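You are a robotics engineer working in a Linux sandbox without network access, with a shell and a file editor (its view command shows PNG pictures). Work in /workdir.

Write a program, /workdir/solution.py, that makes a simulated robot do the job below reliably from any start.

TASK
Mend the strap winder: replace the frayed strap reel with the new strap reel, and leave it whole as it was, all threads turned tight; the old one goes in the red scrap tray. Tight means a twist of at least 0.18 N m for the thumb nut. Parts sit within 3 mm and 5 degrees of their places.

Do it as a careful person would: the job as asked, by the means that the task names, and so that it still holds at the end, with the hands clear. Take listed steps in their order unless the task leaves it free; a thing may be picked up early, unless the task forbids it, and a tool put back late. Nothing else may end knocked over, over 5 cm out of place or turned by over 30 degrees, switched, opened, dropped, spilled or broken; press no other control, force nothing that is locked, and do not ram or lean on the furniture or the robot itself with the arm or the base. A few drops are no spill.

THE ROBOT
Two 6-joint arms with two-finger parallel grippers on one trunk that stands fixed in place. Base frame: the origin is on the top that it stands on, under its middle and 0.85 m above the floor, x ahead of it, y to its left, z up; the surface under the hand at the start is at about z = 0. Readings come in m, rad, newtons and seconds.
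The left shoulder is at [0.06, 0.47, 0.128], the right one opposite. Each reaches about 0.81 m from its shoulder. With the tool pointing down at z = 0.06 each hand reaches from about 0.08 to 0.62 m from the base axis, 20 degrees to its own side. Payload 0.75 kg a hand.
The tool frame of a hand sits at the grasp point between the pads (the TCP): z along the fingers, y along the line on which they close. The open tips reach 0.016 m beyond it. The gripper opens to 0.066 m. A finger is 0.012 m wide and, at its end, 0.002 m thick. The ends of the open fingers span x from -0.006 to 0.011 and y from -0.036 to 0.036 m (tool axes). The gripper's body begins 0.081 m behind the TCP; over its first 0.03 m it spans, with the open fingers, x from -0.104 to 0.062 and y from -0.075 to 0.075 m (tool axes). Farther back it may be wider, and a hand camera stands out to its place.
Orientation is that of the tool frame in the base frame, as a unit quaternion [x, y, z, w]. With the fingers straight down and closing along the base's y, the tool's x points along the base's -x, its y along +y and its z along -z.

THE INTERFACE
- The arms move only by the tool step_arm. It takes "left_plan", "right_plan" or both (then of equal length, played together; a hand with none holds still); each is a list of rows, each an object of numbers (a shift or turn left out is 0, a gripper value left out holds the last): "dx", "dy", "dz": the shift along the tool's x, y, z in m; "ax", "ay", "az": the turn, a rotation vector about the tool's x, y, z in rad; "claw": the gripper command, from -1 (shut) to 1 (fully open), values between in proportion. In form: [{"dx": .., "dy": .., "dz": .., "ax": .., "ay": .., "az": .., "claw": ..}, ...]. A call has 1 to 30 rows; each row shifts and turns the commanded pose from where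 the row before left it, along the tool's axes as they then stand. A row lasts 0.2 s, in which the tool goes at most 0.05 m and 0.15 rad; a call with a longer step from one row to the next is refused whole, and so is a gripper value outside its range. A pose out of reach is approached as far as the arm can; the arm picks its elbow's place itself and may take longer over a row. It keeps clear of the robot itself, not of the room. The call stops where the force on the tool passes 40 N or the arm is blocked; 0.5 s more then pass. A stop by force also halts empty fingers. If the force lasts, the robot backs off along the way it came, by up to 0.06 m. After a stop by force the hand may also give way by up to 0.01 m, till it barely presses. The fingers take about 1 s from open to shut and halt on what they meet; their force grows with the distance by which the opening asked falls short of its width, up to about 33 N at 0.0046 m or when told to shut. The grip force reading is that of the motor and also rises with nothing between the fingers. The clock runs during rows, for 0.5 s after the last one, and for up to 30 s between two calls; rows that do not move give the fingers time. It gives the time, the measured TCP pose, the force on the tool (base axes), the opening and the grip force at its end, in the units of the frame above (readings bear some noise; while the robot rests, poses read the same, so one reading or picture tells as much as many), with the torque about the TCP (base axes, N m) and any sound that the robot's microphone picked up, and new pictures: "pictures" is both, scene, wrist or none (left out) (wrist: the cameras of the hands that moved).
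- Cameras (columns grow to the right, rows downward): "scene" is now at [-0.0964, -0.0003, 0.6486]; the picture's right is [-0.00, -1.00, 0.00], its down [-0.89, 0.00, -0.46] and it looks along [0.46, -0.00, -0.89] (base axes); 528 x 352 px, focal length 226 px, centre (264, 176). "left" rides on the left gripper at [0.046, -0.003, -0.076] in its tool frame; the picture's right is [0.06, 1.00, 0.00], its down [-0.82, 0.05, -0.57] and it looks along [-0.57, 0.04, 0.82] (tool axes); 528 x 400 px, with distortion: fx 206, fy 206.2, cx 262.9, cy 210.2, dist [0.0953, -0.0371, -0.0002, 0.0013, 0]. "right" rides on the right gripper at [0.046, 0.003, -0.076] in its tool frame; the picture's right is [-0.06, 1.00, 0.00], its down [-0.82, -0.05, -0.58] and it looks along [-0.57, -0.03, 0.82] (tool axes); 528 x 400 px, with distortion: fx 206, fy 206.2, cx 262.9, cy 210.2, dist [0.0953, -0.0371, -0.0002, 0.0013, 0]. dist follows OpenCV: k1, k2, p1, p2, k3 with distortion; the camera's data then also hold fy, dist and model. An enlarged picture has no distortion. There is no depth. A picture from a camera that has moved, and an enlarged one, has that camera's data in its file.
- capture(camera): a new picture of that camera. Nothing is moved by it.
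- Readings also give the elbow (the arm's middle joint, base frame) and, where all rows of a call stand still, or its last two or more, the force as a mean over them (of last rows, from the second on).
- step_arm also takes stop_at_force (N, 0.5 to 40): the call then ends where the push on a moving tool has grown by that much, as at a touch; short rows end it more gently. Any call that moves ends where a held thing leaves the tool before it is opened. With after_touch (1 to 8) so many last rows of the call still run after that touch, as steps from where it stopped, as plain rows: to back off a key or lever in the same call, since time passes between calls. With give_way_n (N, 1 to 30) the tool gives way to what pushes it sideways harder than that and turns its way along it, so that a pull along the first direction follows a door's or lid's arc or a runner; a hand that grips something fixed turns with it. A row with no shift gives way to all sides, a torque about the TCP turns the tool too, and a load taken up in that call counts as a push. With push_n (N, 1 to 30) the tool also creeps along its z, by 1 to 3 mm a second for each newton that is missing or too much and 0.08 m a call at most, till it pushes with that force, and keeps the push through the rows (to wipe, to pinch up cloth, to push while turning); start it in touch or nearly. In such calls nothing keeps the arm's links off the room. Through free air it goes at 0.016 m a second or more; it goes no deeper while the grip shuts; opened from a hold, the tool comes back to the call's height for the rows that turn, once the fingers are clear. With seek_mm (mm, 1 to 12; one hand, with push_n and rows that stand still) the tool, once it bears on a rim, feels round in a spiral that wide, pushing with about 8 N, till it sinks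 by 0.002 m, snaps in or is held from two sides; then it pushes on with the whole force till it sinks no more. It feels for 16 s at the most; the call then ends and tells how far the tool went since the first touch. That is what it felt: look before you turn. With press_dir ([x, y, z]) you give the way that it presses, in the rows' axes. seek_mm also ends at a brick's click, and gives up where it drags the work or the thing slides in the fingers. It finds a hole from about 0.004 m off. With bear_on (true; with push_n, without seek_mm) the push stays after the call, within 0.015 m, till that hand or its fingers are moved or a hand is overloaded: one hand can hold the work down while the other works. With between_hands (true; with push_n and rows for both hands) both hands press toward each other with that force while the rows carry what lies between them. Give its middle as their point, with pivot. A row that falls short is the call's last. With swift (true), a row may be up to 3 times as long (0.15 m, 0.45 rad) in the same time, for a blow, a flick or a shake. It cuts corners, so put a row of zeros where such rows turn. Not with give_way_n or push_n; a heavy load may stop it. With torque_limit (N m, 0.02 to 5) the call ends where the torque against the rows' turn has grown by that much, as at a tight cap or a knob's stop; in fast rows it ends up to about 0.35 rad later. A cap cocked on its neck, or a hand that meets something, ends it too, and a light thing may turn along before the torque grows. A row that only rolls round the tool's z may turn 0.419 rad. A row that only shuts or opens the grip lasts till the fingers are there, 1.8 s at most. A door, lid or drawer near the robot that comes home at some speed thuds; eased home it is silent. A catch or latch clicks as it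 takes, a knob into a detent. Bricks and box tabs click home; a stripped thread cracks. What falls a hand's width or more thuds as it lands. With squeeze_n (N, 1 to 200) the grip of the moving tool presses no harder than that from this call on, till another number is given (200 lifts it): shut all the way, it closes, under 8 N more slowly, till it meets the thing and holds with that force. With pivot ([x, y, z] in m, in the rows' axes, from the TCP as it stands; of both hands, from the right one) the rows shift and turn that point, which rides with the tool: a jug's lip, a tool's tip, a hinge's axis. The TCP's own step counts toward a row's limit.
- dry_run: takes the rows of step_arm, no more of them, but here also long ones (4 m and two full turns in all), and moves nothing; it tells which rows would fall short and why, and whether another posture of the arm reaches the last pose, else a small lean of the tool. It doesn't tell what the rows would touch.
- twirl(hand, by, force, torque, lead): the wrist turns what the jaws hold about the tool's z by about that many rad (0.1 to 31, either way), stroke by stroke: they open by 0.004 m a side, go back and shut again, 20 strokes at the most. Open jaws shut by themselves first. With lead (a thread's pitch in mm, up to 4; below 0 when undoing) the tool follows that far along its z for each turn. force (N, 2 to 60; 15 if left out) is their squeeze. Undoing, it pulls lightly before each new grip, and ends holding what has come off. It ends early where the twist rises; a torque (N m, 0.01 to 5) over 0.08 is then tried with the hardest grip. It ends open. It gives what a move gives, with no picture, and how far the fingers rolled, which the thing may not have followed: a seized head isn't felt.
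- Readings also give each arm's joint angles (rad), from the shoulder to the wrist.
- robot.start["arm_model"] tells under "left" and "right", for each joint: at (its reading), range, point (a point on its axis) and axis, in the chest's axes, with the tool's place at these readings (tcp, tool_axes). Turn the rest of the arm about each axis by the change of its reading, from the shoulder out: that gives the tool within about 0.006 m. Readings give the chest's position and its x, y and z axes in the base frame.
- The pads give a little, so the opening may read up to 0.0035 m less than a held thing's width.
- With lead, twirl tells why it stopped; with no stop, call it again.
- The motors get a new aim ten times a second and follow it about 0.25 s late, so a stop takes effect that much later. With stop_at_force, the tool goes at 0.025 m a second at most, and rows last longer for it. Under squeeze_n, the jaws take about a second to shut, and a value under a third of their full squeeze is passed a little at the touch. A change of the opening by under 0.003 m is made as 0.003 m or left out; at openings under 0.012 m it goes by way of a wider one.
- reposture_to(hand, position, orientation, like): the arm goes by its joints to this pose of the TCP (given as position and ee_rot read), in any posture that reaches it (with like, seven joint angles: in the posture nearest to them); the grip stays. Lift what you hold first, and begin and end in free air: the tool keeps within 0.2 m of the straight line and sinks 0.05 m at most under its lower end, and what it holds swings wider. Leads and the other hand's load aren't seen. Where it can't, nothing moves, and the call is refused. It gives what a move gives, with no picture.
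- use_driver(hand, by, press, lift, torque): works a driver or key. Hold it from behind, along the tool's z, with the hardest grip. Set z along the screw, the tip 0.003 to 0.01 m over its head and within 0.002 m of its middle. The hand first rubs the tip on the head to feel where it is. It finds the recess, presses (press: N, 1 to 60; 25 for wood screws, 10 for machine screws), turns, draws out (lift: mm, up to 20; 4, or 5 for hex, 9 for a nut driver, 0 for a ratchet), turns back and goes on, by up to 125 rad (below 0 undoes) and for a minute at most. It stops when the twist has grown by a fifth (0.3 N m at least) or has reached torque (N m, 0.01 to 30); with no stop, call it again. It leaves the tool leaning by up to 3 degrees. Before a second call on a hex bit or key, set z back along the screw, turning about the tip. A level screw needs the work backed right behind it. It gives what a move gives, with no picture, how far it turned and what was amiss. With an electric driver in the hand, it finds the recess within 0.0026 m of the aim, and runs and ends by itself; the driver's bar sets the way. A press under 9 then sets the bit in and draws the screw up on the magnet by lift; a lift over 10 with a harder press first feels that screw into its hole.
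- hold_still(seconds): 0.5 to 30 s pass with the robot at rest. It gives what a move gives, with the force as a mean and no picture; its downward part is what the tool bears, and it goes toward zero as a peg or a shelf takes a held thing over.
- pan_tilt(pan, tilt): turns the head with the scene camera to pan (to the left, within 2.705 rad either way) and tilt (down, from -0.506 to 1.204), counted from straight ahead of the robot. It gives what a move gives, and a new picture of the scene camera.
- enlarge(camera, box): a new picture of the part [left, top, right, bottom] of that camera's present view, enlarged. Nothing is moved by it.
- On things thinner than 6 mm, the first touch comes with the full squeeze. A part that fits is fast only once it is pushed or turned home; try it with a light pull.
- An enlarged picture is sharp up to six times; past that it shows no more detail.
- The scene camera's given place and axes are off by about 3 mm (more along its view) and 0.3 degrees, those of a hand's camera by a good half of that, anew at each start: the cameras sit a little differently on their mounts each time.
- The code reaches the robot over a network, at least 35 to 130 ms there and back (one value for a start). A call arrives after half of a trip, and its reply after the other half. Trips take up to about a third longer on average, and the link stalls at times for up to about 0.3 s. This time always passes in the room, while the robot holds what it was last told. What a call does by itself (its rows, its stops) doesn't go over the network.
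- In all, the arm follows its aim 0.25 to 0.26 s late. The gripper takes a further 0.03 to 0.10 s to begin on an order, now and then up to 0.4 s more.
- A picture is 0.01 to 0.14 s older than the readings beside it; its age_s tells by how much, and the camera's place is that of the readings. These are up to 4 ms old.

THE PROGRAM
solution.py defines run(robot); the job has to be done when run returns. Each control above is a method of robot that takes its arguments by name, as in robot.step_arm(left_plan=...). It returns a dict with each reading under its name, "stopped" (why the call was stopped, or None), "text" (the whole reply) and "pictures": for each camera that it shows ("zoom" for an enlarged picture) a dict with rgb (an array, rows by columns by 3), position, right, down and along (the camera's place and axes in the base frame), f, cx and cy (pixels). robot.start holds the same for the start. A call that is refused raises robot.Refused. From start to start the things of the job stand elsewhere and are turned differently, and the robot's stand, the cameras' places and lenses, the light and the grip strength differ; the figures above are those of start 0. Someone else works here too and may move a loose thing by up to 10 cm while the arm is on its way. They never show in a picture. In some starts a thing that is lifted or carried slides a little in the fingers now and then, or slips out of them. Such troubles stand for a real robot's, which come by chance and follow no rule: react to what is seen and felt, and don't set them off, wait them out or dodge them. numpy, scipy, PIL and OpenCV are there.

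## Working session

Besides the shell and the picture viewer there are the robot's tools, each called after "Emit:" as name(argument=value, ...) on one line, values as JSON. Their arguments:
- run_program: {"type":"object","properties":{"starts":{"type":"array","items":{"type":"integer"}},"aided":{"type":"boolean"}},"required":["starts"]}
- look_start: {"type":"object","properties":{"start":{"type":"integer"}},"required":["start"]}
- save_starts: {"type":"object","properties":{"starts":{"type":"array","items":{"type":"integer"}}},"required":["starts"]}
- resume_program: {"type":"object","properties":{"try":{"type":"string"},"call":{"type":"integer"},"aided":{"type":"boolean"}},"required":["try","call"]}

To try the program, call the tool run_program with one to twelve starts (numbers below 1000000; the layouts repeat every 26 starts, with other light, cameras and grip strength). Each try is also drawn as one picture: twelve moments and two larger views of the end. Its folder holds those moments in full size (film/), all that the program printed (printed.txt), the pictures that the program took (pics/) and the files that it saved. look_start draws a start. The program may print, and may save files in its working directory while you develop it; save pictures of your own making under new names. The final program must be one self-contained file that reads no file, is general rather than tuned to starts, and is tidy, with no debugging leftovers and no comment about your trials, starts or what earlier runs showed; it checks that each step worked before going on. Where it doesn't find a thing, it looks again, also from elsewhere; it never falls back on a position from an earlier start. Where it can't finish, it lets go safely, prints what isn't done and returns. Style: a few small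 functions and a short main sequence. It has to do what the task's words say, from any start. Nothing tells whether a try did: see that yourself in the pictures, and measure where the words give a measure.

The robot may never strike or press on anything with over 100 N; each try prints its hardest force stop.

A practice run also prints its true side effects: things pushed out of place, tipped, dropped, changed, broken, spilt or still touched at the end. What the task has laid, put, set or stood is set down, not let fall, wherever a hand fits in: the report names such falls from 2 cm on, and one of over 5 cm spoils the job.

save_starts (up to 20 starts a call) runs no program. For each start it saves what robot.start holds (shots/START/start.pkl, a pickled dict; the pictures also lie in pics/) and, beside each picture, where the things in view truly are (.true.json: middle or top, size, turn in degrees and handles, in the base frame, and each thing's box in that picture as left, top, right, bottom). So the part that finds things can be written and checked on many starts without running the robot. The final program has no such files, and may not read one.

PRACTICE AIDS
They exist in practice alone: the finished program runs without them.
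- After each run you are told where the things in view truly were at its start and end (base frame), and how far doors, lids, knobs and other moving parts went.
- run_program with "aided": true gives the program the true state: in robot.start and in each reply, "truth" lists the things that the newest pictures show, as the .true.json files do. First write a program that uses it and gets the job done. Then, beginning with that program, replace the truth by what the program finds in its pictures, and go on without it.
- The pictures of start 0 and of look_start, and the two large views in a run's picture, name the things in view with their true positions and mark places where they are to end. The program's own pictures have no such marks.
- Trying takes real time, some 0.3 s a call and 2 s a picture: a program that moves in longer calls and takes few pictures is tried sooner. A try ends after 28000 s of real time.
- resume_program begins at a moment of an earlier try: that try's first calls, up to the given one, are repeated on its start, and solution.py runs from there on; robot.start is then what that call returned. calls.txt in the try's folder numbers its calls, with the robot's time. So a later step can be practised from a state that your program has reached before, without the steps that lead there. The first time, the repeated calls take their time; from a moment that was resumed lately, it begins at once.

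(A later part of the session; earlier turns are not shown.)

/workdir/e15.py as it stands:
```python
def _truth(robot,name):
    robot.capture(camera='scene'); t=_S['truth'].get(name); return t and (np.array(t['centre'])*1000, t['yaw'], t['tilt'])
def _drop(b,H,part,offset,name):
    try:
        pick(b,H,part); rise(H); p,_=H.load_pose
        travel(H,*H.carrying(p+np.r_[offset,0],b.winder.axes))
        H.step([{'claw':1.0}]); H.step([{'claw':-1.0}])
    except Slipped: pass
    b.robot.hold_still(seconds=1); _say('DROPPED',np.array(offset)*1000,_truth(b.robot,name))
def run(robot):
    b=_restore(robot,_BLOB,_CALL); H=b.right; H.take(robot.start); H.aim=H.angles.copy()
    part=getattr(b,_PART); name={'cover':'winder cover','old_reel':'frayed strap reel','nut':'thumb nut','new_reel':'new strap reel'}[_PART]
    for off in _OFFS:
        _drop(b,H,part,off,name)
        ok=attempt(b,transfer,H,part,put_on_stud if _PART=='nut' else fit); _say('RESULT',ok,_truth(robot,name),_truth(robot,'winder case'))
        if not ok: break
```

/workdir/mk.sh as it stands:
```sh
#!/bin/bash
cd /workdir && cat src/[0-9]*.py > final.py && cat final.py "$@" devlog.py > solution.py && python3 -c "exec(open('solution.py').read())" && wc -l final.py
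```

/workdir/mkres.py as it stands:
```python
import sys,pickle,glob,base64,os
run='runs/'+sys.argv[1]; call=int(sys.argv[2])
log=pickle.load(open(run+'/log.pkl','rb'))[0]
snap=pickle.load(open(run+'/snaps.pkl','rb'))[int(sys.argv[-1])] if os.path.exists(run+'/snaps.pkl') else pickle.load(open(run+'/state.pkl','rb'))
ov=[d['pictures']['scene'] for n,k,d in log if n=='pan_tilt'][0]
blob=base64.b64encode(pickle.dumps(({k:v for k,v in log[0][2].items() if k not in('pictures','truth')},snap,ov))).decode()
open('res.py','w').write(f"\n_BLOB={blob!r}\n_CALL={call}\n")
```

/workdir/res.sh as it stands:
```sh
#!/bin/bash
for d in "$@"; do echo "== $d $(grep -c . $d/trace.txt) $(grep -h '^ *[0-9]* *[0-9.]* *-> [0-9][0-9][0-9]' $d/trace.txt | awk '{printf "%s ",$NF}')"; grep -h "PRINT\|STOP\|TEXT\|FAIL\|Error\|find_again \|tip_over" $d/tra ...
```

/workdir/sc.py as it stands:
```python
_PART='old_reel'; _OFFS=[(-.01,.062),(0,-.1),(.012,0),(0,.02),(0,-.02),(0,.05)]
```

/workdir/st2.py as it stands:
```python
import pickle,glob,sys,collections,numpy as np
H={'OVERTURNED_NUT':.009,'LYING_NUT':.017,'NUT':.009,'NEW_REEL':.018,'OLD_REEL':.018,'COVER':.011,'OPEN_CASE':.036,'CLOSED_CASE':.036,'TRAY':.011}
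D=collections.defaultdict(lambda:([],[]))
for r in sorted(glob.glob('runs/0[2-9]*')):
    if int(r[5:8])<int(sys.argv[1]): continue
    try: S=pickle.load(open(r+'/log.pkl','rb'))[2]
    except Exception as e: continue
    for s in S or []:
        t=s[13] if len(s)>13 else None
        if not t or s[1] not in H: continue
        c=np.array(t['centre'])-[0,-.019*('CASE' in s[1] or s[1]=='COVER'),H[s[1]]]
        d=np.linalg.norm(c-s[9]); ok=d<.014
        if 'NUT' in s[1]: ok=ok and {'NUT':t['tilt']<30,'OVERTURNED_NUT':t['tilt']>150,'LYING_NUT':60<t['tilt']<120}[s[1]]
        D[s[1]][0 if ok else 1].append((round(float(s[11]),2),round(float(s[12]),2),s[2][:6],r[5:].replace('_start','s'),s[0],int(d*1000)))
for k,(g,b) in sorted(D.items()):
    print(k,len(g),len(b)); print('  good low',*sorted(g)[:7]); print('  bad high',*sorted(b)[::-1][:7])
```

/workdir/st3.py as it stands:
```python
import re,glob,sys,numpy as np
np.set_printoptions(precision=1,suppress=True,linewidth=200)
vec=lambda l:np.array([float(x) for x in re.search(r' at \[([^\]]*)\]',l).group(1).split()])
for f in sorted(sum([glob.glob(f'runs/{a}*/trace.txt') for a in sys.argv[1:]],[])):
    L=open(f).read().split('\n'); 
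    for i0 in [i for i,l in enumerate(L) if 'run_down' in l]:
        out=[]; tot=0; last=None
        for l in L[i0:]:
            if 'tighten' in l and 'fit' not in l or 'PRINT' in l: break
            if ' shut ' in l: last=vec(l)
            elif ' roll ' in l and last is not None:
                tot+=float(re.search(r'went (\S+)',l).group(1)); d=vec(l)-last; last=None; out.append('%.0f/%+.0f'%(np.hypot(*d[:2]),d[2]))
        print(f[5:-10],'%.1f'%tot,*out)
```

Emit:
run_program(starts=[106,107,108,109,110,111,112,113])

```text
start 106: the program ran to its end; ended at 474 s after 281 calls; force stops 0; side effects: none; picture: runs/040_start106/film.png
truly, at the start (base frame, m): new strap reel middle [0.439, -0.308, 0.027], turned -104.0 degrees; winder cover middle [0.363, -0.03, 0.056], turned -90.0 degrees; thumb nut middle [0.363, -0.011, 0.076], turned -90.0 degrees; red scrap tray top [0.395, 0.17, 0.013], turned -90.0 degrees; stain spray trigger middle [0.503, 0.153, 0.183], turned to -0.0 degrees (shut 0.0, open 18.0); scrap tray middle [0.395, 0.17, 0.02], turned -90.0 degrees; stain spray middle [0.535, 0.158, 0.118], turned -170.0 degrees; winder case middle [0.363, -0.03, 0.045], turned -90.0 degrees; soap flaker crank middle [0.293, -0.43, 0.098], turned to 0.0 degrees (shut 0.0, open 360.0); winder board middle [0.333, -0.03, 0.012], turned -90.0 degrees; rechargeable battery middle [0.498, -0.16, 0.025], turned -90.0 degrees; rechargeable battery middle [0.498, -0.22, 0.025], turned -90.0 degrees; rechargeable battery middle [0.51, -0.19, 0.025], turned -90.0 degrees; sprayer pump handle middle [0.63, 0.02, 0.241], slid to 0.0 (shut 0.0, open 0.09); rechargeable battery middle [0.51, -0.13, 0.025], turned -90.0 degrees; flake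 drawer middle [0.371, -0.43, 0.027], slid to 0.0 (shut 0.0, open 0.08)
truly, at the end (base frame, m): new strap reel middle [0.362, -0.012, 0.031], turned 161.0 degrees; winder cover middle [0.362, -0.031, 0.056], turned -90.0 degrees; thumb nut middle [0.362, -0.011, 0.076], turned 26.0 degrees; frayed strap reel middle [0.395, 0.17, 0.031], turned -86.0 degrees; red scrap tray top [0.395, 0.17, 0.013], turned -90.0 degrees; soap flaker crank middle [0.293, -0.43, 0.098], turned to 0.0 degrees (shut 0.0, open 360.0); grater drum middle [0.38, -0.43, 0.135], turned to 0.0 degrees (shut 0.0, open 360.0); flake drawer middle [0.371, -0.43, 0.027], slid to 0.0 (shut 0.0, open 0.08); scrubbing brush middle [0.27, 0.57, 0.019], turned -70.0 degrees; strap winder leaflet middle [0.474, 0.478, 0.133], turned -90.0 degrees; scrap tray middle [0.395, 0.17, 0.02], turned -90.0 degrees; stain spray trigger middle [0.503, 0.153, 0.183], turned to -0.0 degrees (shut 0.0, open 18.0); rechargeable battery middle [0.498, -0.22, 0.025], turned -90.0 degrees; stain spray middle [0.535, 0.158, 0.118], turned -170.0 degrees; rechargeable battery middle [0.51, -0.19, 0.025], turned -90.0 degrees; rechargeable battery middle [0.498, -0.16, 0.025], turned -90.0 degrees
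truly, parts that move: stain spray trigger turns from 0 (shut) to 18 (open) degrees: -0 at the start, -0 to -0 on the way, -0 at the end; soap flaker crank turns from 0 (shut) to 360 (open) degrees: 0 at the start, 0 to 0 on the way, 0 at the end; sprayer pump handle slides from 0 (shut) to 90 (open) mm: 0 at the start, 0 to 0 on the way, 0 at the end; flake drawer slides from 0 (shut) to 80 (open) mm: 0 at the start, 0 to 0 on the way, 0 at the end; sprayer trigger button slides from 0 (shut) to 4 (open) mm: -0 at the start, -0 to -0 on the way, -0 at the end; charger lid turns from 0 (shut) to 100 (open) degrees: -0 at the start, -0 to -0 on the way, -0 at the end; first charger contact slides from 0 (shut) to 4 (open) mm: -0 at the start, -0 to -0 on the way, -0 at the end; fourth charger contact slides from 0 (shut) to 4 (open) mm: -0 at the start, -0 to -0 on the way, -0 at the end
Trouble: the new reel slipped out of the fingers.
The winder is mended.

start 107: the program ran to its end; ended at 468 s after 276 calls; force stops 0; side effects: none; picture: runs/040_start107/film.png
truly, at the start (base frame, m): new strap reel middle [0.333, -0.198, 0.027], turned -43.0 degrees; winder cover middle [0.363, -0.03, 0.056], turned -90.0 degrees; thumb nut middle [0.363, -0.011, 0.076], turned -90.0 degrees; red scrap tray top [0.395, 0.17, 0.013], turned -90.0 degrees; stain spray trigger middle [0.503, 0.153, 0.183], turned to -0.0 degrees (shut 0.0, open 18.0); scrap tray middle [0.395, 0.17, 0.02], turned -90.0 degrees; winder case middle [0.363, -0.03, 0.045], turned -90.0 degrees; winder board middle [0.333, -0.03, 0.012], turned -90.0 degrees; stain spray middle [0.535, 0.158, 0.118], turned -170.0 degrees; rechargeable battery middle [0.498, -0.16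, 0.025], turned -90.0 degrees; rechargeable battery middle [0.498, -0.22, 0.025], turned -90.0 degrees; rechargeable battery middle [0.51, -0.13, 0.025], turned -90.0 degrees; rechargeable battery middle [0.51, -0.19, 0.025], turned -90.0 degrees; grater drum middle [0.38, -0.43, 0.135], turned to 0.0 degrees (shut 0.0, open 360.0); soap flaker crank middle [0.293, -0.43, 0.098], turned to 0.0 degrees (shut 0.0, open 360.0); sprayer pump handle middle [0.63, 0.02, 0.241], slid to 0.0 (shut 0.0, open 0.09)
truly, at the end (base frame, m): new strap reel middle [0.363, -0.011, 0.031], turned -45.0 degrees; winder cover middle [0.363, -0.03, 0.056], turned -91.0 degrees; thumb nut middle [0.363, -0.011, 0.076], turned 35.0 degrees; frayed strap reel middle [0.399, 0.173, 0.031], turned -88.0 degrees; red scrap tray top [0.395, 0.17, 0.013], turned -90.0 degrees; soap flaker crank middle [0.293, -0.43, 0.098], turned to 0.0 degrees (shut 0.0, open 360.0); grater drum middle [0.38, -0.43, 0.135], turned to 0.0 degrees (shut 0.0, open 360.0); flake drawer middle [0.371, -0.43, 0.027], slid to 0.0 (shut 0.0, open 0.08); scrubbing brush middle [0.27, 0.57, 0.019], turned -70.0 degrees; strap winder leaflet middle [0.474, 0.478, 0.133], turned -90.0 degrees; scrap tray middle [0.395, 0.17, 0.02], turned -90.0 degrees; stain spray trigger middle [0.503, 0.153, 0.183], turned to -0.0 degrees (shut 0.0, open 18.0); rechargeable battery middle [0.498, -0.22, 0.025], turned -90.0 degrees; rechargeable battery middle [0.51, -0.19, 0.025], turned -90.0 degrees; rechargeable battery middle [0.498, -0.16, 0.025], turned -90.0 degrees; stain spray middle [0.535, 0.158, 0.118], turned -170.0 degrees
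truly, parts that move: stain spray trigger turns from 0 (shut) to 18 (open) degrees: -0 at the start, -0 to -0 on the way, -0 at the end; grater drum turns from 0 (shut) to 360 (open) degrees: 0 at the start, 0 to 0 on the way, 0 at the end; soap flaker crank turns from 0 (shut) to 360 (open) degrees: 0 at the start, 0 to 0 on the way, 0 at the end; sprayer pump handle slides from 0 (shut) to 90 (open) mm: 0 at the start, 0 to 0 on the way, 0 at the end; sprayer trigger button slides from 0 (shut) to 4 (open) mm: -0 at the start, -0 to -0 on the way, -0 at the end; flake drawer slides from 0 (shut) to 80 (open) mm: 0 at the start, 0 to 0 on the way, 0 at the end; first charger contact slides from 0 (shut) to 4 (open) mm: -0 at the start, -0 to -0 on the way, -0 at the end; charger lid turns from 0 (shut) to 100 (open) degrees: -0 at the start, -0 to -0 on the way, -0 at the end
The winder is mended.

start 108: the program ran to its end; ended at 473 s after 285 calls; force stops 0; side effects: none; picture: runs/040_start108/film.png
truly, at the start (base frame, m): new strap reel middle [0.365, -0.188, 0.027], turned -130.0 degrees; winder cover middle [0.363, -0.03, 0.056], turned -90.0 degrees; thumb nut middle [0.363, -0.011, 0.076], turned -90.0 degrees; red scrap tray top [0.395, 0.17, 0.013], turned -90.0 degrees; stain spray trigger middle [0.503, 0.153, 0.183], turned to -0.0 degrees (shut 0.0, open 18.0); scrap tray middle [0.395, 0.17, 0.02], turned -90.0 degrees; winder case middle [0.363, -0.03, 0.045], turned -90.0 degrees; winder board middle [0.333, -0.03, 0.012], turned -90.0 degrees; stain spray middle [0.535, 0.158, 0.118], turned -170.0 degrees; rechargeable battery middle [0.498, -0.16, 0.025], turned -90.0 degrees; rechargeable battery middle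 [0.51, -0.13, 0.025], turned -90.0 degrees; rechargeable battery middle [0.498, -0.22, 0.025], turned -90.0 degrees; rechargeable battery middle [0.51, -0.19, 0.025], turned -90.0 degrees; soap flaker crank middle [0.293, -0.43, 0.098], turned to 0.0 degrees (shut 0.0, open 360.0); sprayer trigger button middle [0.63, -0.038, 0.21], slid to -0.0 (shut 0.0, open 0.004); sprayer pump handle middle [0.63, 0.02, 0.241], slid to 0.0 (shut 0.0, open 0.09)
truly, at the end (base frame, m): new strap reel middle [0.362, -0.01, 0.031], turned -130.0 degrees; winder cover middle [0.362, -0.029, 0.056], turned -90.0 degrees; thumb nut middle [0.362, -0.01, 0.076], turned -6.0 degrees; frayed strap reel middle [0.398, 0.169, 0.031], turned -82.0 degrees; red scrap tray top [0.395, 0.17, 0.013], turned -90.0 degrees; soap flaker crank middle [0.293, -0.43, 0.098], turned to 0.0 degrees (shut 0.0, open 360.0); flake drawer middle [0.371, -0.43, 0.027], slid to 0.0 (shut 0.0, open 0.08); scrubbing brush middle [0.27, 0.57, 0.019], turned -70.0 degrees; strap winder leaflet middle [0.474, 0.478, 0.133], turned -90.0 degrees; scrap tray middle [0.395, 0.17, 0.02], turned -90.0 degrees; stain spray trigger middle [0.503, 0.153, 0.183], turned to -0.0 degrees (shut 0.0, open 18.0); rechargeable battery middle [0.498, -0.22, 0.025], turned -90.0 degrees; rechargeable battery middle [0.51, -0.19, 0.025], turned -90.0 degrees; stain spray middle [0.535, 0.158, 0.118], turned -170.0 degrees; rechargeable battery middle [0.498, -0.16, 0.025], turned -90.0 degrees; winder case middle [0.362, -0.029, 0.045], turned -90.0 degrees
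truly, parts that move: stain spray trigger turns from 0 (shut) to 18 (open) degrees: -0 at the start, -0 to -0 on the way, -0 at the end; soap flaker crank turns from 0 (shut) to 360 (open) degrees: 0 at the start, 0 to 0 on the way, 0 at the end; sprayer trigger button slides from 0 (shut) to 4 (open) mm: -0 at the start, -0 to -0 on the way, -0 at the end; sprayer pump handle slides from 0 (shut) to 90 (open) mm: 0 at the start, 0 to 0 on the way, 0 at the end; flake drawer slides from 0 (shut) to 80 (open) mm: 0 at the start, 0 to 0 on the way, 0 at the end; first charger contact slides from 0 (shut) to 4 (open) mm: -0 at the start, -0 to -0 on the way, -0 at the end; charger lid turns from 0 (shut) to 100 (open) degrees: -0 at the start, -0 to -0 on the way, -0 at the end; fourth charger contact slides from 0 (shut) to 4 (open) mm: -0 at the start, -0 to -0 on the way, -0 at the end
Trouble: the frayed reel slipped out of the fingers.
The winder is mended.

start 109: the program ran to its end; ended at 507 s after 297 calls; force stops 0; side effects: none; picture: runs/040_start109/film.png
truly, at the start (base frame, m): new strap reel middle [0.342, -0.277, 0.027], turned 136.0 degrees; winder cover middle [0.363, -0.03, 0.056], turned -90.0 degrees; thumb nut middle [0.363, -0.011, 0.076], turned -90.0 degrees; red scrap tray top [0.395, 0.17, 0.013], turned -90.0 degrees; stain spray trigger middle [0.503, 0.153, 0.183], turned to -0.0 degrees (shut 0.0, open 18.0); scrap tray middle [0.395, 0.17, 0.02], turned -90.0 degrees; winder case middle [0.363, -0.03, 0.045], turned -90.0 degrees; stain spray middle [0.535, 0.158, 0.118], turned -170.0 degrees; winder board middle [0.333, -0.03, 0.012], turned -90.0 degrees; rechargeable battery middle [0.498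, -0.16, 0.025], turned -90.0 degrees; rechargeable battery middle [0.498, -0.22, 0.025], turned -90.0 degrees; rechargeable battery middle [0.51, -0.13, 0.025], turned -90.0 degrees; rechargeable battery middle [0.51, -0.19, 0.025], turned -90.0 degrees; soap flaker crank middle [0.293, -0.43, 0.098], turned to 0.0 degrees (shut 0.0, open 360.0); sprayer pump handle middle [0.63, 0.02, 0.241], slid to 0.0 (shut 0.0, open 0.09); sprayer trigger button middle [0.63, -0.038, 0.21], slid to -0.0 (shut 0.0, open 0.004)
truly, at the end (base frame, m): new strap reel middle [0.362, -0.012, 0.031], turned 47.0 degrees; winder cover middle [0.362, -0.031, 0.056], turned -90.0 degrees; thumb nut middle [0.362, -0.012, 0.076], turned -33.0 degrees; frayed strap reel middle [0.395, 0.169, 0.031], turned -96.0 degrees; red scrap tray top [0.395, 0.17, 0.013], turned -90.0 degrees; soap flaker crank middle [0.293, -0.43, 0.098], turned to 0.0 degrees (shut 0.0, open 360.0); grater drum middle [0.38, -0.43, 0.135], turned to 0.0 degrees (shut 0.0, open 360.0); flake drawer middle [0.371, -0.43, 0.027], slid to 0.0 (shut 0.0, open 0.08); scrubbing brush middle [0.27, 0.57, 0.019], turned -70.0 degrees; strap winder leaflet middle [0.474, 0.478, 0.133], turned -90.0 degrees; scrap tray middle [0.395, 0.17, 0.02], turned -90.0 degrees; stain spray trigger middle [0.503, 0.153, 0.183], turned to -0.0 degrees (shut 0.0, open 18.0); rechargeable battery middle [0.498, -0.22, 0.025], turned -90.0 degrees; rechargeable battery middle [0.51, -0.19, 0.025], turned -90.0 degrees; rechargeable battery middle [0.498, -0.16, 0.025], turned -90.0 degrees; stain spray middle [0.535, 0.158, 0.118], turned -170.0 degrees
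truly, parts that move: stain spray trigger turns from 0 (shut) to 18 (open) degrees: -0 at the start, -0 to -0 on the way, -0 at the end; soap flaker crank turns from 0 (shut) to 360 (open) degrees: 0 at the start, 0 to 0 on the way, 0 at the end; sprayer pump handle slides from 0 (shut) to 90 (open) mm: 0 at the start, 0 to 0 on the way, 0 at the end; sprayer trigger button slides from 0 (shut) to 4 (open) mm: -0 at the start, -0 to -0 on the way, -0 at the end; flake drawer slides from 0 (shut) to 80 (open) mm: 0 at the start, 0 to 0 on the way, 0 at the end; charger lid turns from 0 (shut) to 100 (open) degrees: -0 at the start, -0 to -0 on the way, -0 at the end; first charger contact slides from 0 (shut) to 4 (open) mm: -0 at the start, -0 to -0 on the way, -0 at the end; fourth charger contact slides from 0 (shut) to 4 (open) mm: -0 at the start, -0 to -0 on the way, -0 at the end
Trouble: the frayed reel slipped out of the fingers.
The winder is mended.

start 110: the program ran to its end; ended at 458 s after 276 calls; force stops 0; side effects: none; picture: runs/040_start110/film.png
truly, at the start (base frame, m): new strap reel middle [0.344, -0.271, 0.027], turned 76.0 degrees; winder cover middle [0.363, -0.03, 0.056], turned -90.0 degrees; thumb nut middle [0.363, -0.011, 0.076], turned -90.0 degrees; red scrap tray top [0.395, 0.17, 0.013], turned -90.0 degrees; stain spray trigger middle [0.503, 0.153, 0.183], turned to -0.0 degrees (shut 0.0, open 18.0); scrap tray middle [0.395, 0.17, 0.02], turned -90.0 degrees; winder case middle [0.363, -0.03, 0.045], turned -90.0 degrees; winder board middle [0.333, -0.03, 0.012], turned -90.0 degrees; stain spray middle [0.535, 0.158, 0.118], turned -170.0 degrees; rechargeable battery middle [0.498,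 -0.16, 0.025], turned -90.0 degrees; rechargeable battery middle [0.51, -0.13, 0.025], turned -90.0 degrees; rechargeable battery middle [0.498, -0.22, 0.025], turned -90.0 degrees; rechargeable battery middle [0.51, -0.19, 0.025], turned -90.0 degrees; soap flaker crank middle [0.293, -0.43, 0.098], turned to 0.0 degrees (shut 0.0, open 360.0); sprayer pump handle middle [0.63, 0.02, 0.241], slid to 0.0 (shut 0.0, open 0.09); sprayer trigger button middle [0.63, -0.038, 0.21], slid to -0.0 (shut 0.0, open 0.004)
truly, at the end (base frame, m): new strap reel middle [0.363, -0.011, 0.031], turned 71.0 degrees; winder cover middle [0.363, -0.031, 0.056], turned -90.0 degrees; thumb nut middle [0.362, -0.012, 0.076], turned 28.0 degrees; frayed strap reel middle [0.397, 0.169, 0.031], turned -90.0 degrees; red scrap tray top [0.395, 0.17, 0.013], turned -90.0 degrees; soap flaker crank middle [0.293, -0.43, 0.098], turned to 0.0 degrees (shut 0.0, open 360.0); grater drum middle [0.38, -0.43, 0.135], turned to 0.0 degrees (shut 0.0, open 360.0); flake drawer middle [0.371, -0.43, 0.027], slid to 0.0 (shut 0.0, open 0.08); scrubbing brush middle [0.27, 0.57, 0.019], turned -70.0 degrees; strap winder leaflet middle [0.474, 0.478, 0.133], turned -90.0 degrees; scrap tray middle [0.395, 0.17, 0.02], turned -90.0 degrees; stain spray trigger middle [0.503, 0.153, 0.183], turned to -0.0 degrees (shut 0.0, open 18.0); rechargeable battery middle [0.498, -0.22, 0.025], turned -90.0 degrees; rechargeable battery middle [0.51, -0.19, 0.025], turned -90.0 degrees; rechargeable battery middle [0.498, -0.16, 0.025], turned -90.0 degrees; winder case middle [0.362, -0.031, 0.045], turned -90.0 degrees
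truly, parts that move: stain spray trigger turns from 0 (shut) to 18 (open) degrees: -0 at the start, -0 to -0 on the way, -0 at the end; soap flaker crank turns from 0 (shut) to 360 (open) degrees: 0 at the start, 0 to 0 on the way, 0 at the end; sprayer pump handle slides from 0 (shut) to 90 (open) mm: 0 at the start, 0 to 0 on the way, 0 at the end; sprayer trigger button slides from 0 (shut) to 4 (open) mm: -0 at the start, -0 to -0 on the way, -0 at the end; flake drawer slides from 0 (shut) to 80 (open) mm: 0 at the start, 0 to 0 on the way, 0 at the end; charger lid turns from 0 (shut) to 100 (open) degrees: -0 at the start, -0 to -0 on the way, -0 at the end; first charger contact slides from 0 (shut) to 4 (open) mm: -0 at the start, -0 to -0 on the way, -0 at the end; fourth charger contact slides from 0 (shut) to 4 (open) mm: -0 at the start, -0 to -0 on the way, -0 at the end
The winder is mended.

start 111: the program ran to its end; ended at 494 s after 297 calls; force stops 0; side effects: none; picture: runs/040_start111/film.png
truly, at the start (base frame, m): new strap reel middle [0.4, -0.281, 0.027], turned -158.0 degrees; winder cover middle [0.363, -0.13, 0.056], turned -90.0 degrees; thumb nut middle [0.363, -0.111, 0.076], turned -90.0 degrees; red scrap tray top [0.395, 0.07, 0.013], turned -90.0 degrees; stain spray trigger middle [0.503, 0.053, 0.183], turned to -0.0 degrees (shut 0.0, open 18.0); scrap tray middle [0.395, 0.07, 0.02], turned -90.0 degrees; stain spray middle [0.535, 0.058, 0.118], turned -170.0 degrees; winder case middle [0.363, -0.13, 0.045], turned -90.0 degrees; winder board middle [0.333, -0.13, 0.012], turned -90.0 degrees; soap flaker crank middle [0.293, -0.53, 0.098], turned to 0.0 degrees (shut 0.0, open 360.0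); rechargeable battery middle [0.498, -0.32, 0.025], turned -90.0 degrees; rechargeable battery middle [0.498, -0.26, 0.025], turned -90.0 degrees; rechargeable battery middle [0.51, -0.29, 0.025], turned -90.0 degrees; rechargeable battery middle [0.51, -0.23, 0.025], turned -90.0 degrees; sprayer pump handle middle [0.63, -0.08, 0.241], slid to 0.0 (shut 0.0, open 0.09); sprayer trigger button middle [0.63, -0.138, 0.21], slid to -0.0 (shut 0.0, open 0.004)
truly, at the end (base frame, m): new strap reel middle [0.362, -0.112, 0.031], turned -157.0 degrees; winder cover middle [0.362, -0.131, 0.056], turned -90.0 degrees; thumb nut middle [0.362, -0.112, 0.076], turned -29.0 degrees; frayed strap reel middle [0.397, 0.068, 0.031], turned -84.0 degrees; red scrap tray top [0.395, 0.07, 0.013], turned -90.0 degrees; soap flaker crank middle [0.293, -0.53, 0.098], turned to 0.0 degrees (shut 0.0, open 360.0); scrubbing brush middle [0.27, 0.47, 0.019], turned -70.0 degrees; strap winder leaflet middle [0.474, 0.378, 0.133], turned -90.0 degrees; flake drawer middle [0.371, -0.53, 0.027], slid to 0.0 (shut 0.0, open 0.08); water pitcher middle [0.286, 0.64, 0.085], turned -125.0 degrees; winder case middle [0.362, -0.131, 0.045], turned -90.0 degrees; winder board middle [0.333, -0.13, 0.012], turned -90.0 degrees; rechargeable battery middle [0.498, -0.32, 0.025], turned -90.0 degrees; rechargeable battery middle [0.498, -0.26, 0.025], turned -90.0 degrees; rechargeable battery middle [0.51, -0.29, 0.025], turned -90.0 degrees; rechargeable battery middle [0.51, -0.23, 0.025], turned -90.0 degrees
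truly, parts that move: stain spray trigger turns from 0 (shut) to 18 (open) degrees: -0 at the start, -0 to -0 on the way, -0 at the end; soap flaker crank turns from 0 (shut) to 360 (open) degrees: 0 at the start, 0 to 0 on the way, 0 at the end; sprayer pump handle slides from 0 (shut) to 90 (open) mm: 0 at the start, 0 to 0 on the way, 0 at the end; sprayer trigger button slides from 0 (shut) to 4 (open) mm: -0 at the start, -0 to -0 on the way, -0 at the end; flake drawer slides from 0 (shut) to 80 (open) mm: 0 at the start, 0 to 0 on the way, 0 at the end; charger lid turns from 0 (shut) to 100 (open) degrees: -0 at the start, -0 to -0 on the way, -0 at the end; fourth charger contact slides from 0 (shut) to 4 (open) mm: -0 at the start, -0 to -0 on the way, -0 at the end; first charger contact slides from 0 (shut) to 4 (open) mm: -0 at the start, -0 to -0 on the way, -0 at the end
Trouble: the cover slipped out of the fingers.
Trouble: the new reel slipped out of the fingers.
The winder is mended.

start 112: the program ran to its end; ended at 460 s after 269 calls; force stops 0; side effects: none; picture: runs/040_start112/film.png
truly, at the start (base frame, m): new strap reel middle [0.413, -0.237, 0.027], turned -4.0 degrees; winder cover middle [0.363, -0.08, 0.056], turned -90.0 degrees; thumb nut middle [0.363, -0.061, 0.076], turned -90.0 degrees; red scrap tray top [0.395, 0.12, 0.013], turned -90.0 degrees; stain spray trigger middle [0.503, 0.103, 0.183], turned to -0.0 degrees (shut 0.0, open 18.0); scrap tray middle [0.395, 0.12, 0.02], turned -90.0 degrees; stain spray middle [0.535, 0.108, 0.118], turned -170.0 degrees; winder case middle [0.363, -0.08, 0.045], turned -90.0 degrees; soap flaker crank middle [0.293, -0.48, 0.098], turned to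 0.0 degrees (shut 0.0, open 360.0); rechargeable battery middle [0.498, -0.27, 0.025], turned -90.0 degrees; winder board middle [0.333, -0.08, 0.012], turned -90.0 degrees; rechargeable battery middle [0.498, -0.21, 0.025], turned -90.0 degrees; rechargeable battery middle [0.51, -0.24, 0.025], turned -90.0 degrees; rechargeable battery middle [0.51, -0.18, 0.025], turned -90.0 degrees; sprayer pump handle middle [0.63, -0.03, 0.241], slid to 0.0 (shut 0.0, open 0.09); flake drawer middle [0.371, -0.48, 0.027], slid to 0.0 (shut 0.0, open 0.08)
truly, at the end (base frame, m): new strap reel middle [0.362, -0.061, 0.031], turned -4.0 degrees; winder cover middle [0.362, -0.079, 0.056], turned -90.0 degrees; thumb nut middle [0.362, -0.061, 0.076], turned -8.0 degrees; frayed strap reel middle [0.397, 0.119, 0.031], turned -90.0 degrees; red scrap tray top [0.395, 0.12, 0.013], turned -90.0 degrees; soap flaker crank middle [0.293, -0.48, 0.098], turned to 0.0 degrees (shut 0.0, open 360.0); scrubbing brush middle [0.27, 0.52, 0.019], turned -70.0 degrees; flake drawer middle [0.371, -0.48, 0.027], slid to 0.0 (shut 0.0, open 0.08); strap winder leaflet middle [0.474, 0.428, 0.133], turned -90.0 degrees; rechargeable battery middle [0.498, -0.27, 0.025], turned -90.0 degrees; winder case middle [0.362, -0.08, 0.045], turned -90.0 degrees; winder board middle [0.333, -0.08, 0.012], turned -90.0 degrees; scrap tray middle [0.395, 0.12, 0.02], turned -90.0 degrees; water pitcher middle [0.286, 0.69, 0.085], turned -125.0 degrees; rechargeable battery middle [0.498, -0.21, 0.025], turned -90.0 degrees; rechargeable battery middle [0.51, -0.24, 0.025], turned -90.0 degrees
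truly, parts that move: stain spray trigger turns from 0 (shut) to 18 (open) degrees: -0 at the start, -0 to -0 on the way, -0 at the end; soap flaker crank turns from 0 (shut) to 360 (open) degrees: 0 at the start, 0 to 0 on the way, 0 at the end; sprayer pump handle slides from 0 (shut) to 90 (open) mm: 0 at the start, 0 to 0 on the way, 0 at the end; flake drawer slides from 0 (shut) to 80 (open) mm: 0 at the start, 0 to 0 on the way, 0 at the end; charger lid turns from 0 (shut) to 100 (open) degrees: -0 at the start, -0 to -0 on the way, -0 at the end; sprayer trigger button slides from 0 (shut) to 4 (open) mm: -0 at the start, -0 to -0 on the way, -0 at the end; fourth charger contact slides from 0 (shut) to 4 (open) mm: -0 at the start, -0 to -0 on the way, -0 at the end; first charger contact slides from 0 (shut) to 4 (open) mm: -0 at the start, -0 to -0 on the way, -0 at the end
The winder is mended.

start 113: the program ran to its end; ended at 455 s after 273 calls; force stops 0; side effects: none; picture: runs/040_start113/film.png
truly, at the start (base frame, m): new strap reel middle [0.288, -0.188, 0.027], turned 0.0 degrees; winder cover middle [0.363, -0.03, 0.056], turned -90.0 degrees; thumb nut middle [0.363, -0.011, 0.076], turned -90.0 degrees; red scrap tray top [0.395, 0.17, 0.013], turned -90.0 degrees; stain spray trigger middle [0.503, 0.153, 0.183], turned to -0.0 degrees (shut 0.0, open 18.0); scrap tray middle [0.395, 0.17, 0.02], turned -90.0 degrees; grater drum middle [0.38, -0.43, 0.135], turned to 0.0 degrees (shut 0.0, open 360.0); rechargeable battery middle [0.498, -0.22, 0.025], turned -90.0 degrees; rechargeable battery middle [0.498, -0.16, 0.025], turned -90.0 degrees; rechargeable battery middle [0.51, -0.19, 0.025], turned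 -90.0 degrees; stain spray middle [0.535, 0.158, 0.118], turned -170.0 degrees; rechargeable battery middle [0.51, -0.13, 0.025], turned -90.0 degrees; soap flaker crank middle [0.293, -0.43, 0.098], turned to 0.0 degrees (shut 0.0, open 360.0); winder case middle [0.363, -0.03, 0.045], turned -90.0 degrees; winder board middle [0.333, -0.03, 0.012], turned -90.0 degrees; flake drawer middle [0.371, -0.43, 0.027], slid to 0.0 (shut 0.0, open 0.08)
truly, at the end (base frame, m): new strap reel middle [0.362, -0.01, 0.031], turned -1.0 degrees; winder cover middle [0.362, -0.029, 0.056], turned -90.0 degrees; thumb nut middle [0.362, -0.01, 0.076], turned 30.0 degrees; frayed strap reel middle [0.399, 0.172, 0.031], turned -89.0 degrees; red scrap tray top [0.395, 0.17, 0.013], turned -90.0 degrees; soap flaker crank middle [0.293, -0.43, 0.098], turned to 0.0 degrees (shut 0.0, open 360.0); grater drum middle [0.38, -0.43, 0.135], turned to 0.0 degrees (shut 0.0, open 360.0); flake drawer middle [0.371, -0.43, 0.027], slid to 0.0 (shut 0.0, open 0.08); scrubbing brush middle [0.27, 0.57, 0.019], turned -70.0 degrees; strap winder leaflet middle [0.474, 0.478, 0.133], turned -90.0 degrees; scrap tray middle [0.395, 0.17, 0.02], turned -90.0 degrees; stain spray trigger middle [0.503, 0.153, 0.183], turned to -0.0 degrees (shut 0.0, open 18.0); rechargeable battery middle [0.498, -0.22, 0.025], turned -90.0 degrees; rechargeable battery middle [0.51, -0.19, 0.025], turned -90.0 degrees; rechargeable battery middle [0.498, -0.16, 0.025], turned -90.0 degrees; winder case middle [0.362, -0.029, 0.045], turned -90.0 degrees
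truly, parts that move: stain spray trigger turns from 0 (shut) to 18 (open) degrees: -0 at the start, -0 to -0 on the way, -0 at the end; grater drum turns from 0 (shut) to 360 (open) degrees: 0 at the start, 0 to 0 on the way, 0 at the end; soap flaker crank turns from 0 (shut) to 360 (open) degrees: 0 at the start, 0 to 0 on the way, 0 at the end; flake drawer slides from 0 (shut) to 80 (open) mm: 0 at the start, 0 to 0 on the way, 0 at the end; sprayer trigger button slides from 0 (shut) to 4 (open) mm: -0 at the start, -0 to -0 on the way, -0 at the end; charger lid turns from 0 (shut) to 100 (open) degrees: -0 at the start, -0 to -0 on the way, -0 at the end; sprayer pump handle slides from 0 (shut) to 90 (open) mm: 0 at the start, 0 to 0 on the way, 0 at the end; first charger contact slides from 0 (shut) to 4 (open) mm: -0 at the start, -0 to -0 on the way, -0 at the end
The winder is mended.
```

```bash
cd /workdir && N=6 ./res.sh runs/040_*; python3 st3.py 040 | tail -12; python3 st2.py 40 | tail -25
```

```text
== runs/040_start106 334 337.5 
 152 246.1 STOP stopped in row 8 (right hand): the held thing left the tool
 152 246.1 PRINT Trouble: the new reel slipped out of the fingers.
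 152 246.1 find_again right new reel
== runs/040_start107 325 337.5 
== runs/040_start108 337 352.5 
 116 194.2 STOP stopped in row 9 (left hand): the held thing left the tool
 116 194.2 PRINT Trouble: the frayed reel slipped out of the fingers.
 116 194.2 find_again left frayed reel
== runs/040_start109 355 305.0 
 7 10.8 see find NEW_REEL q0.63 s1.00 at [ 339. -272. 41.1] d [ 19. -172. -3.9] rot [-0.2 1.4 -0. ] FAIL
 102 174.3 STOP stopped in row 9 (right hand): the held thing left the tool
 102 174.3 PRINT Trouble: the frayed reel slipped out of the fingers.
 102 174.3 find_again right frayed reel
== runs/040_start110 328 317.5 
== runs/040_start111 357 312.5 
 74 130.4 STOP stopped in row 6 (right hand): the held thing left the tool
 74 130.4 PRINT Trouble: the cover slipped out of the fingers.
 74 130.4 find_again right cover
 155 251.3 STOP stopped in row 5 (right hand): the held thing left the tool
 155 251.3 PRINT Trouble: the new reel slipped out of the fingers.
 155 251.3 find_again right new reel
== runs/040_start112 318 325.0 
== runs/040_start113 321 325.0 
040_start106 37.7 1/-2 2/-1 1/-0 3/+1 1/-1 6/-1 4/-0 6/-1 2/+0
040_start107 37.6 1/-4 2/-1 2/-1 2/-1 0/+0 3/-0 3/-0 1/+2 1/-0
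040_start108 38.3 2/-2 1/-1 1/-1 0/-0 0/-1 7/+0 4/+2 5/+1 4/+1
040_start109 38.8 3/-3 1/-1 2/-1 2/+2 2/-1 5/-1 3/+0 5/+1 5/-0
040_start110 37.8 0/-2 3/-1 1/-1 1/-0 1/-1 5/-0 2/-0 3/-1 0/+0
040_start111 38.6 2/-2 1/-1 0/-0 1/+0 1/-0 3/-0 2/-0 3/+0 1/+0
040_start112 38.2 2/-2 1/-0 1/-0 2/-1 1/+0 6/-1 7/-0 5/-1 3/+0
040_start113 37.8 1/-2 2/-1 2/-0 2/-0 0/+1 5/+0 3/-1 5/-0 1/-0
```

```bash
cd /workdir && sed -n '/run_down/,$p' runs/040_start107/trace.txt | grep -E "roll|shut|tighten|STOP|->" | sed 's/  */ /g' | cut -c1-150 | tail -48
```

```text
 206 337.0 roll -3.801 went -3.78 Mz -0.04 at [363.1 -8.5 93.3] F [ 0.5 -1.5 1. ] gap 0.0521
 208 340.4 shut 0.0331 9.6 Mz 0.05 at [357.7 -10.6 95.1]
 209 343.7 roll 5.7 went 5.688 Mz 0.07 at [358.7 -11. 91.6] F [-1. -1. 5.5] gap 0.0327
 211 348.9 roll -5.721 went -5.7 Mz -0.04 at [359.2 -10. 90.7] F [-1.5 -1.3 0.1] gap 0.0505
 214 352.9 shut 0.0327 7.7 Mz -0.05 at [356.8 -10.9 89.3]
 215 357.4 roll 5.7 went 5.687 Mz 0.03 at [358.1 -12. 88.7] F [ 0.4 -1.4 0.6] gap 0.0327
 217 361.8 roll -5.702 went -5.681 Mz -0.03 at [355.7 -11.4 85.4] F [-0.2 -0.1 -0.4] gap 0.0505
 220 366.1 shut 0.0331 8.0 Mz 0.04 at [356.9 -10.9 94.9]
 221 369.5 roll 5.7 went 5.692 Mz 0.07 at [358.4 -10.6 94.1] F [-2.6 -4.7 -0.8] gap 0.0327
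 223 375.1 roll -5.725 went -5.709 Mz -0.01 at [358. -9.7 93.9] F [-0.4 -0.4 -0.5] gap 0.0509
 225 378.1 shut 0.0331 8.1 Mz 0.03 at [356.6 -10.5 93.4]
 226 381.4 roll 5.7 went 5.687 Mz 0.08 at [358.1 -11.2 92.4] F [-0.9 -1.8 0.7] gap 0.0327
 228 386.0 roll -5.7 went -5.691 Mz -0.07 at [357.6 -11.3 89.9] F [1.8 2.9 0.3] gap 0.0505
 229 388.0 shut 0.0331 7.9 Mz 0.05 at [357.4 -11.1 89.2]
 230 391.4 roll 5.7 went 5.688 Mz 0.04 at [357.6 -11.3 89.2] F [-1.2 -3. -0.3] gap 0.0327
 232 395.1 roll -4.279 went -4.268 Mz -0.03 at [356.6 -12.6 87.8] F [-1.3 -2.7 -1. ] gap 0.0505
 236 399.5 shut 0.0319 31.4 Mz 0.08 at [357.8 -8.8 87.7]
 237 405.8 roll 2.85 went 2.837 Mz 0.08 at [359.9 -11. 87.6] F [4. 3. 0.4] gap 0.0319
 239 409.0 roll -2.863 went -2.848 Mz -0.02 at [359.8 -9.8 89.9] F [1.9 5. 0.8] gap 0.0502
 241 411.1 shut 0.0331 31.3 Mz 0.0 at [357.2 -8.4 90.3]
 242 420.7 roll 2.85 went 2.839 Mz 0.07 at [360.2 -10. 90.2] F [ 0.7 2.3 -0.4] gap 0.0331
 244 423.7 roll -2.842 went -2.82 Mz -0.04 at [358.3 -9.2 91. ] F [ 0.1 -1. -1.4] gap 0.0509
 246 425.9 shut 0.0319 31.0 Mz -0.01 at [358.3 -9.1 84.8]
 247 433.8 roll 2.85 went 2.84 Mz 0.05 at [357.8 -10.4 86.3] F [1.6 1.6 0.4] gap 0.0319
 249 437.0 roll -2.867 went -2.854 Mz 0.01 at [357.3 -9.5 87. ] F [1.4 2. 0.1] gap 0.0509
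 250 438.2 shut 0.0327 31.0 Mz -0.03 at [358. -9.2 87.3]
 251 441.5 STOP stopped in row 8 (right hand): the torque grew by the amount asked; the commanded pose is now the measured one
 251 441.5 roll 2.85 went 0.642 Mz -0.17 at [358.7 -9.2 87. ] F [-0.2 -0.4 0.2] gap 0.0327
 252 442.4 tighten 
 253 443.4 roll 0.78 went 0.764 Mz 0.03 at [358.3 -10.3 87.3] F [-1.1 -2.9 0.5] gap 0.0509
 258 448.1 roll 0.03 went 0.029 Mz 0.04 at [361.1 -6.3 88.2] F [-0.7 -0.7 0. ] gap 0.0509
 259 448.9 roll 0.03 went 0.025 Mz 0.06 at [359.7 -6.5 88. ] F [-0.5 -0.1 1.5] gap 0.0509
 260 449.7 roll 0.03 went 0.035 Mz 0.03 at [360.2 -5.9 87.2] F [2.2 3.7 1. ] gap 0.0509
 261 450.4 roll 0.03 went 0.026 Mz 0.08 at [359.2 -7.3 87.9] F [-3.9 -6.1 -1.3] gap 0.0509
 262 451.2 roll 0.03 went 0.028 Mz 0.02 at [359.7 -6.2 87.7] F [-1. -0.5 0.2] gap 0.0509
 263 452.4 shut 0.0327 31.1 Mz 0.03 at [361. -7.6 87.8]
 264 453.2 roll 0.03 went 0.019 Mz 0.25 at [361. -7.6 87.8] F [-2.1 -4.9 -0.7] gap 0.0327
 265 453.9 roll 0.03 went 0.028 Mz 0.24 at [361. -7.6 87.8] F [-0.3 -3.2 0.6] gap 0.0327
 266 454.7 roll 0.03 went 0.028 Mz 0.3 at [361.1 -7.7 87.8] F [ 0.2 -2.9 -0.1] gap 0.0327
 267 455.5 roll 0.03 went 0.033 Mz 0.32 at [361.2 -7.8 87.8] F [-0.2 -4.3 0.1] gap 0.0327
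 268 456.3 roll 0.03 went 0.026 Mz 0.35 at [361.2 -7.8 87.8] F [-1.7 -4.1 -0.6] gap 0.0327
 269 457.1 roll 0.03 went 0.028 Mz 0.42 at [361.3 -7.9 87.8] F [-0.5 -4. -0.3] gap 0.0327
 270 458.0 -> 337.5
```

```bash
cd /workdir && c=$(grep "fit_new_reel" runs/040_start107/trace.txt | awk '{print $1}'); echo $c; python3 mkres.py 040_start107 $c && echo "_PART='new_reel'; _OFFS=[(.02,.085),(-.006,-.006),(0,-.012),(0,-.025),(0,-.05),(-.02,-.09),(0,-.004)]" > sc.py && sed -i 's/    part=getattr(b,_PART);/    if _PART=="new_reel": calibrate(b,H)\n    part=getattr(b,_PART);/' e15.py && ./mk.sh res.py sc.py e15.py
```

```text
134
1288 final.py
```

Emit:
resume_program(try="040_start107", call=134)

```text
start 107: the program ran to its end; ended at 1258 s after 647 calls; force stops 0; side effects: winder case is still touched; picture: runs/041_start107/film.png
truly, at the start (base frame, m): new strap reel middle [0.333, -0.198, 0.027], turned -43.0 degrees; winder cover middle [0.363, -0.03, 0.056], turned -90.0 degrees; thumb nut middle [0.363, -0.011, 0.076], turned -90.0 degrees; red scrap tray top [0.395, 0.17, 0.013], turned -90.0 degrees; stain spray trigger middle [0.503, 0.153, 0.183], turned to -0.0 degrees (shut 0.0, open 18.0); scrap tray middle [0.395, 0.17, 0.02], turned -90.0 degrees; winder case middle [0.363, -0.03, 0.045], turned -90.0 degrees; winder board middle [0.333, -0.03, 0.012], turned -90.0 degrees; stain spray middle [0.535, 0.158, 0.118], turned -170.0 degrees; rechargeable battery middle [0.498, -0.16, 0.025], turned -90.0 degrees; rechargeable battery middle [0.498, -0.22, 0.025], turned -90.0 degrees; rechargeable battery middle [0.51, -0.13, 0.025], turned -90.0 degrees; rechargeable battery middle [0.51, -0.19, 0.025], turned -90.0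 degrees; grater drum middle [0.38, -0.43, 0.135], turned to 0.0 degrees (shut 0.0, open 360.0); soap flaker crank middle [0.293, -0.43, 0.098], turned to 0.0 degrees (shut 0.0, open 360.0); sprayer pump handle middle [0.63, 0.02, 0.241], slid to 0.0 (shut 0.0, open 0.09)
truly, at the end (base frame, m): new strap reel middle [0.37, -0.056, 0.049], turned -165.0 degrees; winder cover middle [0.133, -0.14, 0.011], turned -89.0 degrees; thumb nut middle [0.247, -0.116, 0.018], turned 50.0 degrees; frayed strap reel middle [0.4, 0.173, 0.031], turned -88.0 degrees; red scrap tray top [0.395, 0.17, 0.013], turned -90.0 degrees; winder case middle [0.364, -0.029, 0.045], turned -90.0 degrees; winder board middle [0.333, -0.03, 0.012], turned -90.0 degrees; rechargeable battery middle [0.51, -0.13, 0.025], turned -90.0 degrees; rechargeable battery middle [0.498, -0.16, 0.025], turned -90.0 degrees; rechargeable battery middle [0.51, -0.19, 0.025], turned -90.0 degrees; scrap tray middle [0.395, 0.17, 0.02], turned -90.0 degrees; rechargeable battery middle [0.498, -0.22, 0.025], turned -90.0 degrees; stain spray trigger middle [0.503, 0.153, 0.183], turned to -0.0 degrees (shut 0.0, open 18.0); stain spray middle [0.535, 0.158, 0.118], turned -170.0 degrees; pressure sprayer middle [0.63, 0.013, 0.105], turned 90.0 degrees; sprayer trigger button middle [0.63, -0.038, 0.21], slid to -0.0 (shut 0.0, open 0.004)
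truly, parts that move: stain spray trigger turns from 0 (shut) to 18 (open) degrees: -0 at the start, -0 to -0 on the way, -0 at the end; grater drum turns from 0 (shut) to 360 (open) degrees: 0 at the start, 0 to 0 on the way, 0 at the end; soap flaker crank turns from 0 (shut) to 360 (open) degrees: 0 at the start, 0 to 0 on the way, 0 at the end; sprayer pump handle slides from 0 (shut) to 90 (open) mm: 0 at the start, 0 to 0 on the way, 0 at the end; sprayer trigger button slides from 0 (shut) to 4 (open) mm: -0 at the start, -0 to -0 on the way, -0 at the end; flake drawer slides from 0 (shut) to 80 (open) mm: 0 at the start, 0 to 0 on the way, 0 at the end; charger lid turns from 0 (shut) to 100 (open) degrees: -0 at the start, -0 to -0 on the way, -0 at the end; fourth charger contact slides from 0 (shut) to 4 (open) mm: -0 at the start, -0 to -0 on the way, -0 at the end
Trouble: the new reel could not be gripped.
Trouble: the new reel could not be gripped.
Trouble: the new reel could not be gripped.
Trouble: the new reel could not be gripped.
Trouble: the new reel could not be gripped.
Trouble: the new reel could not be gripped.
Trouble: the new reel could not be put in its place.
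```

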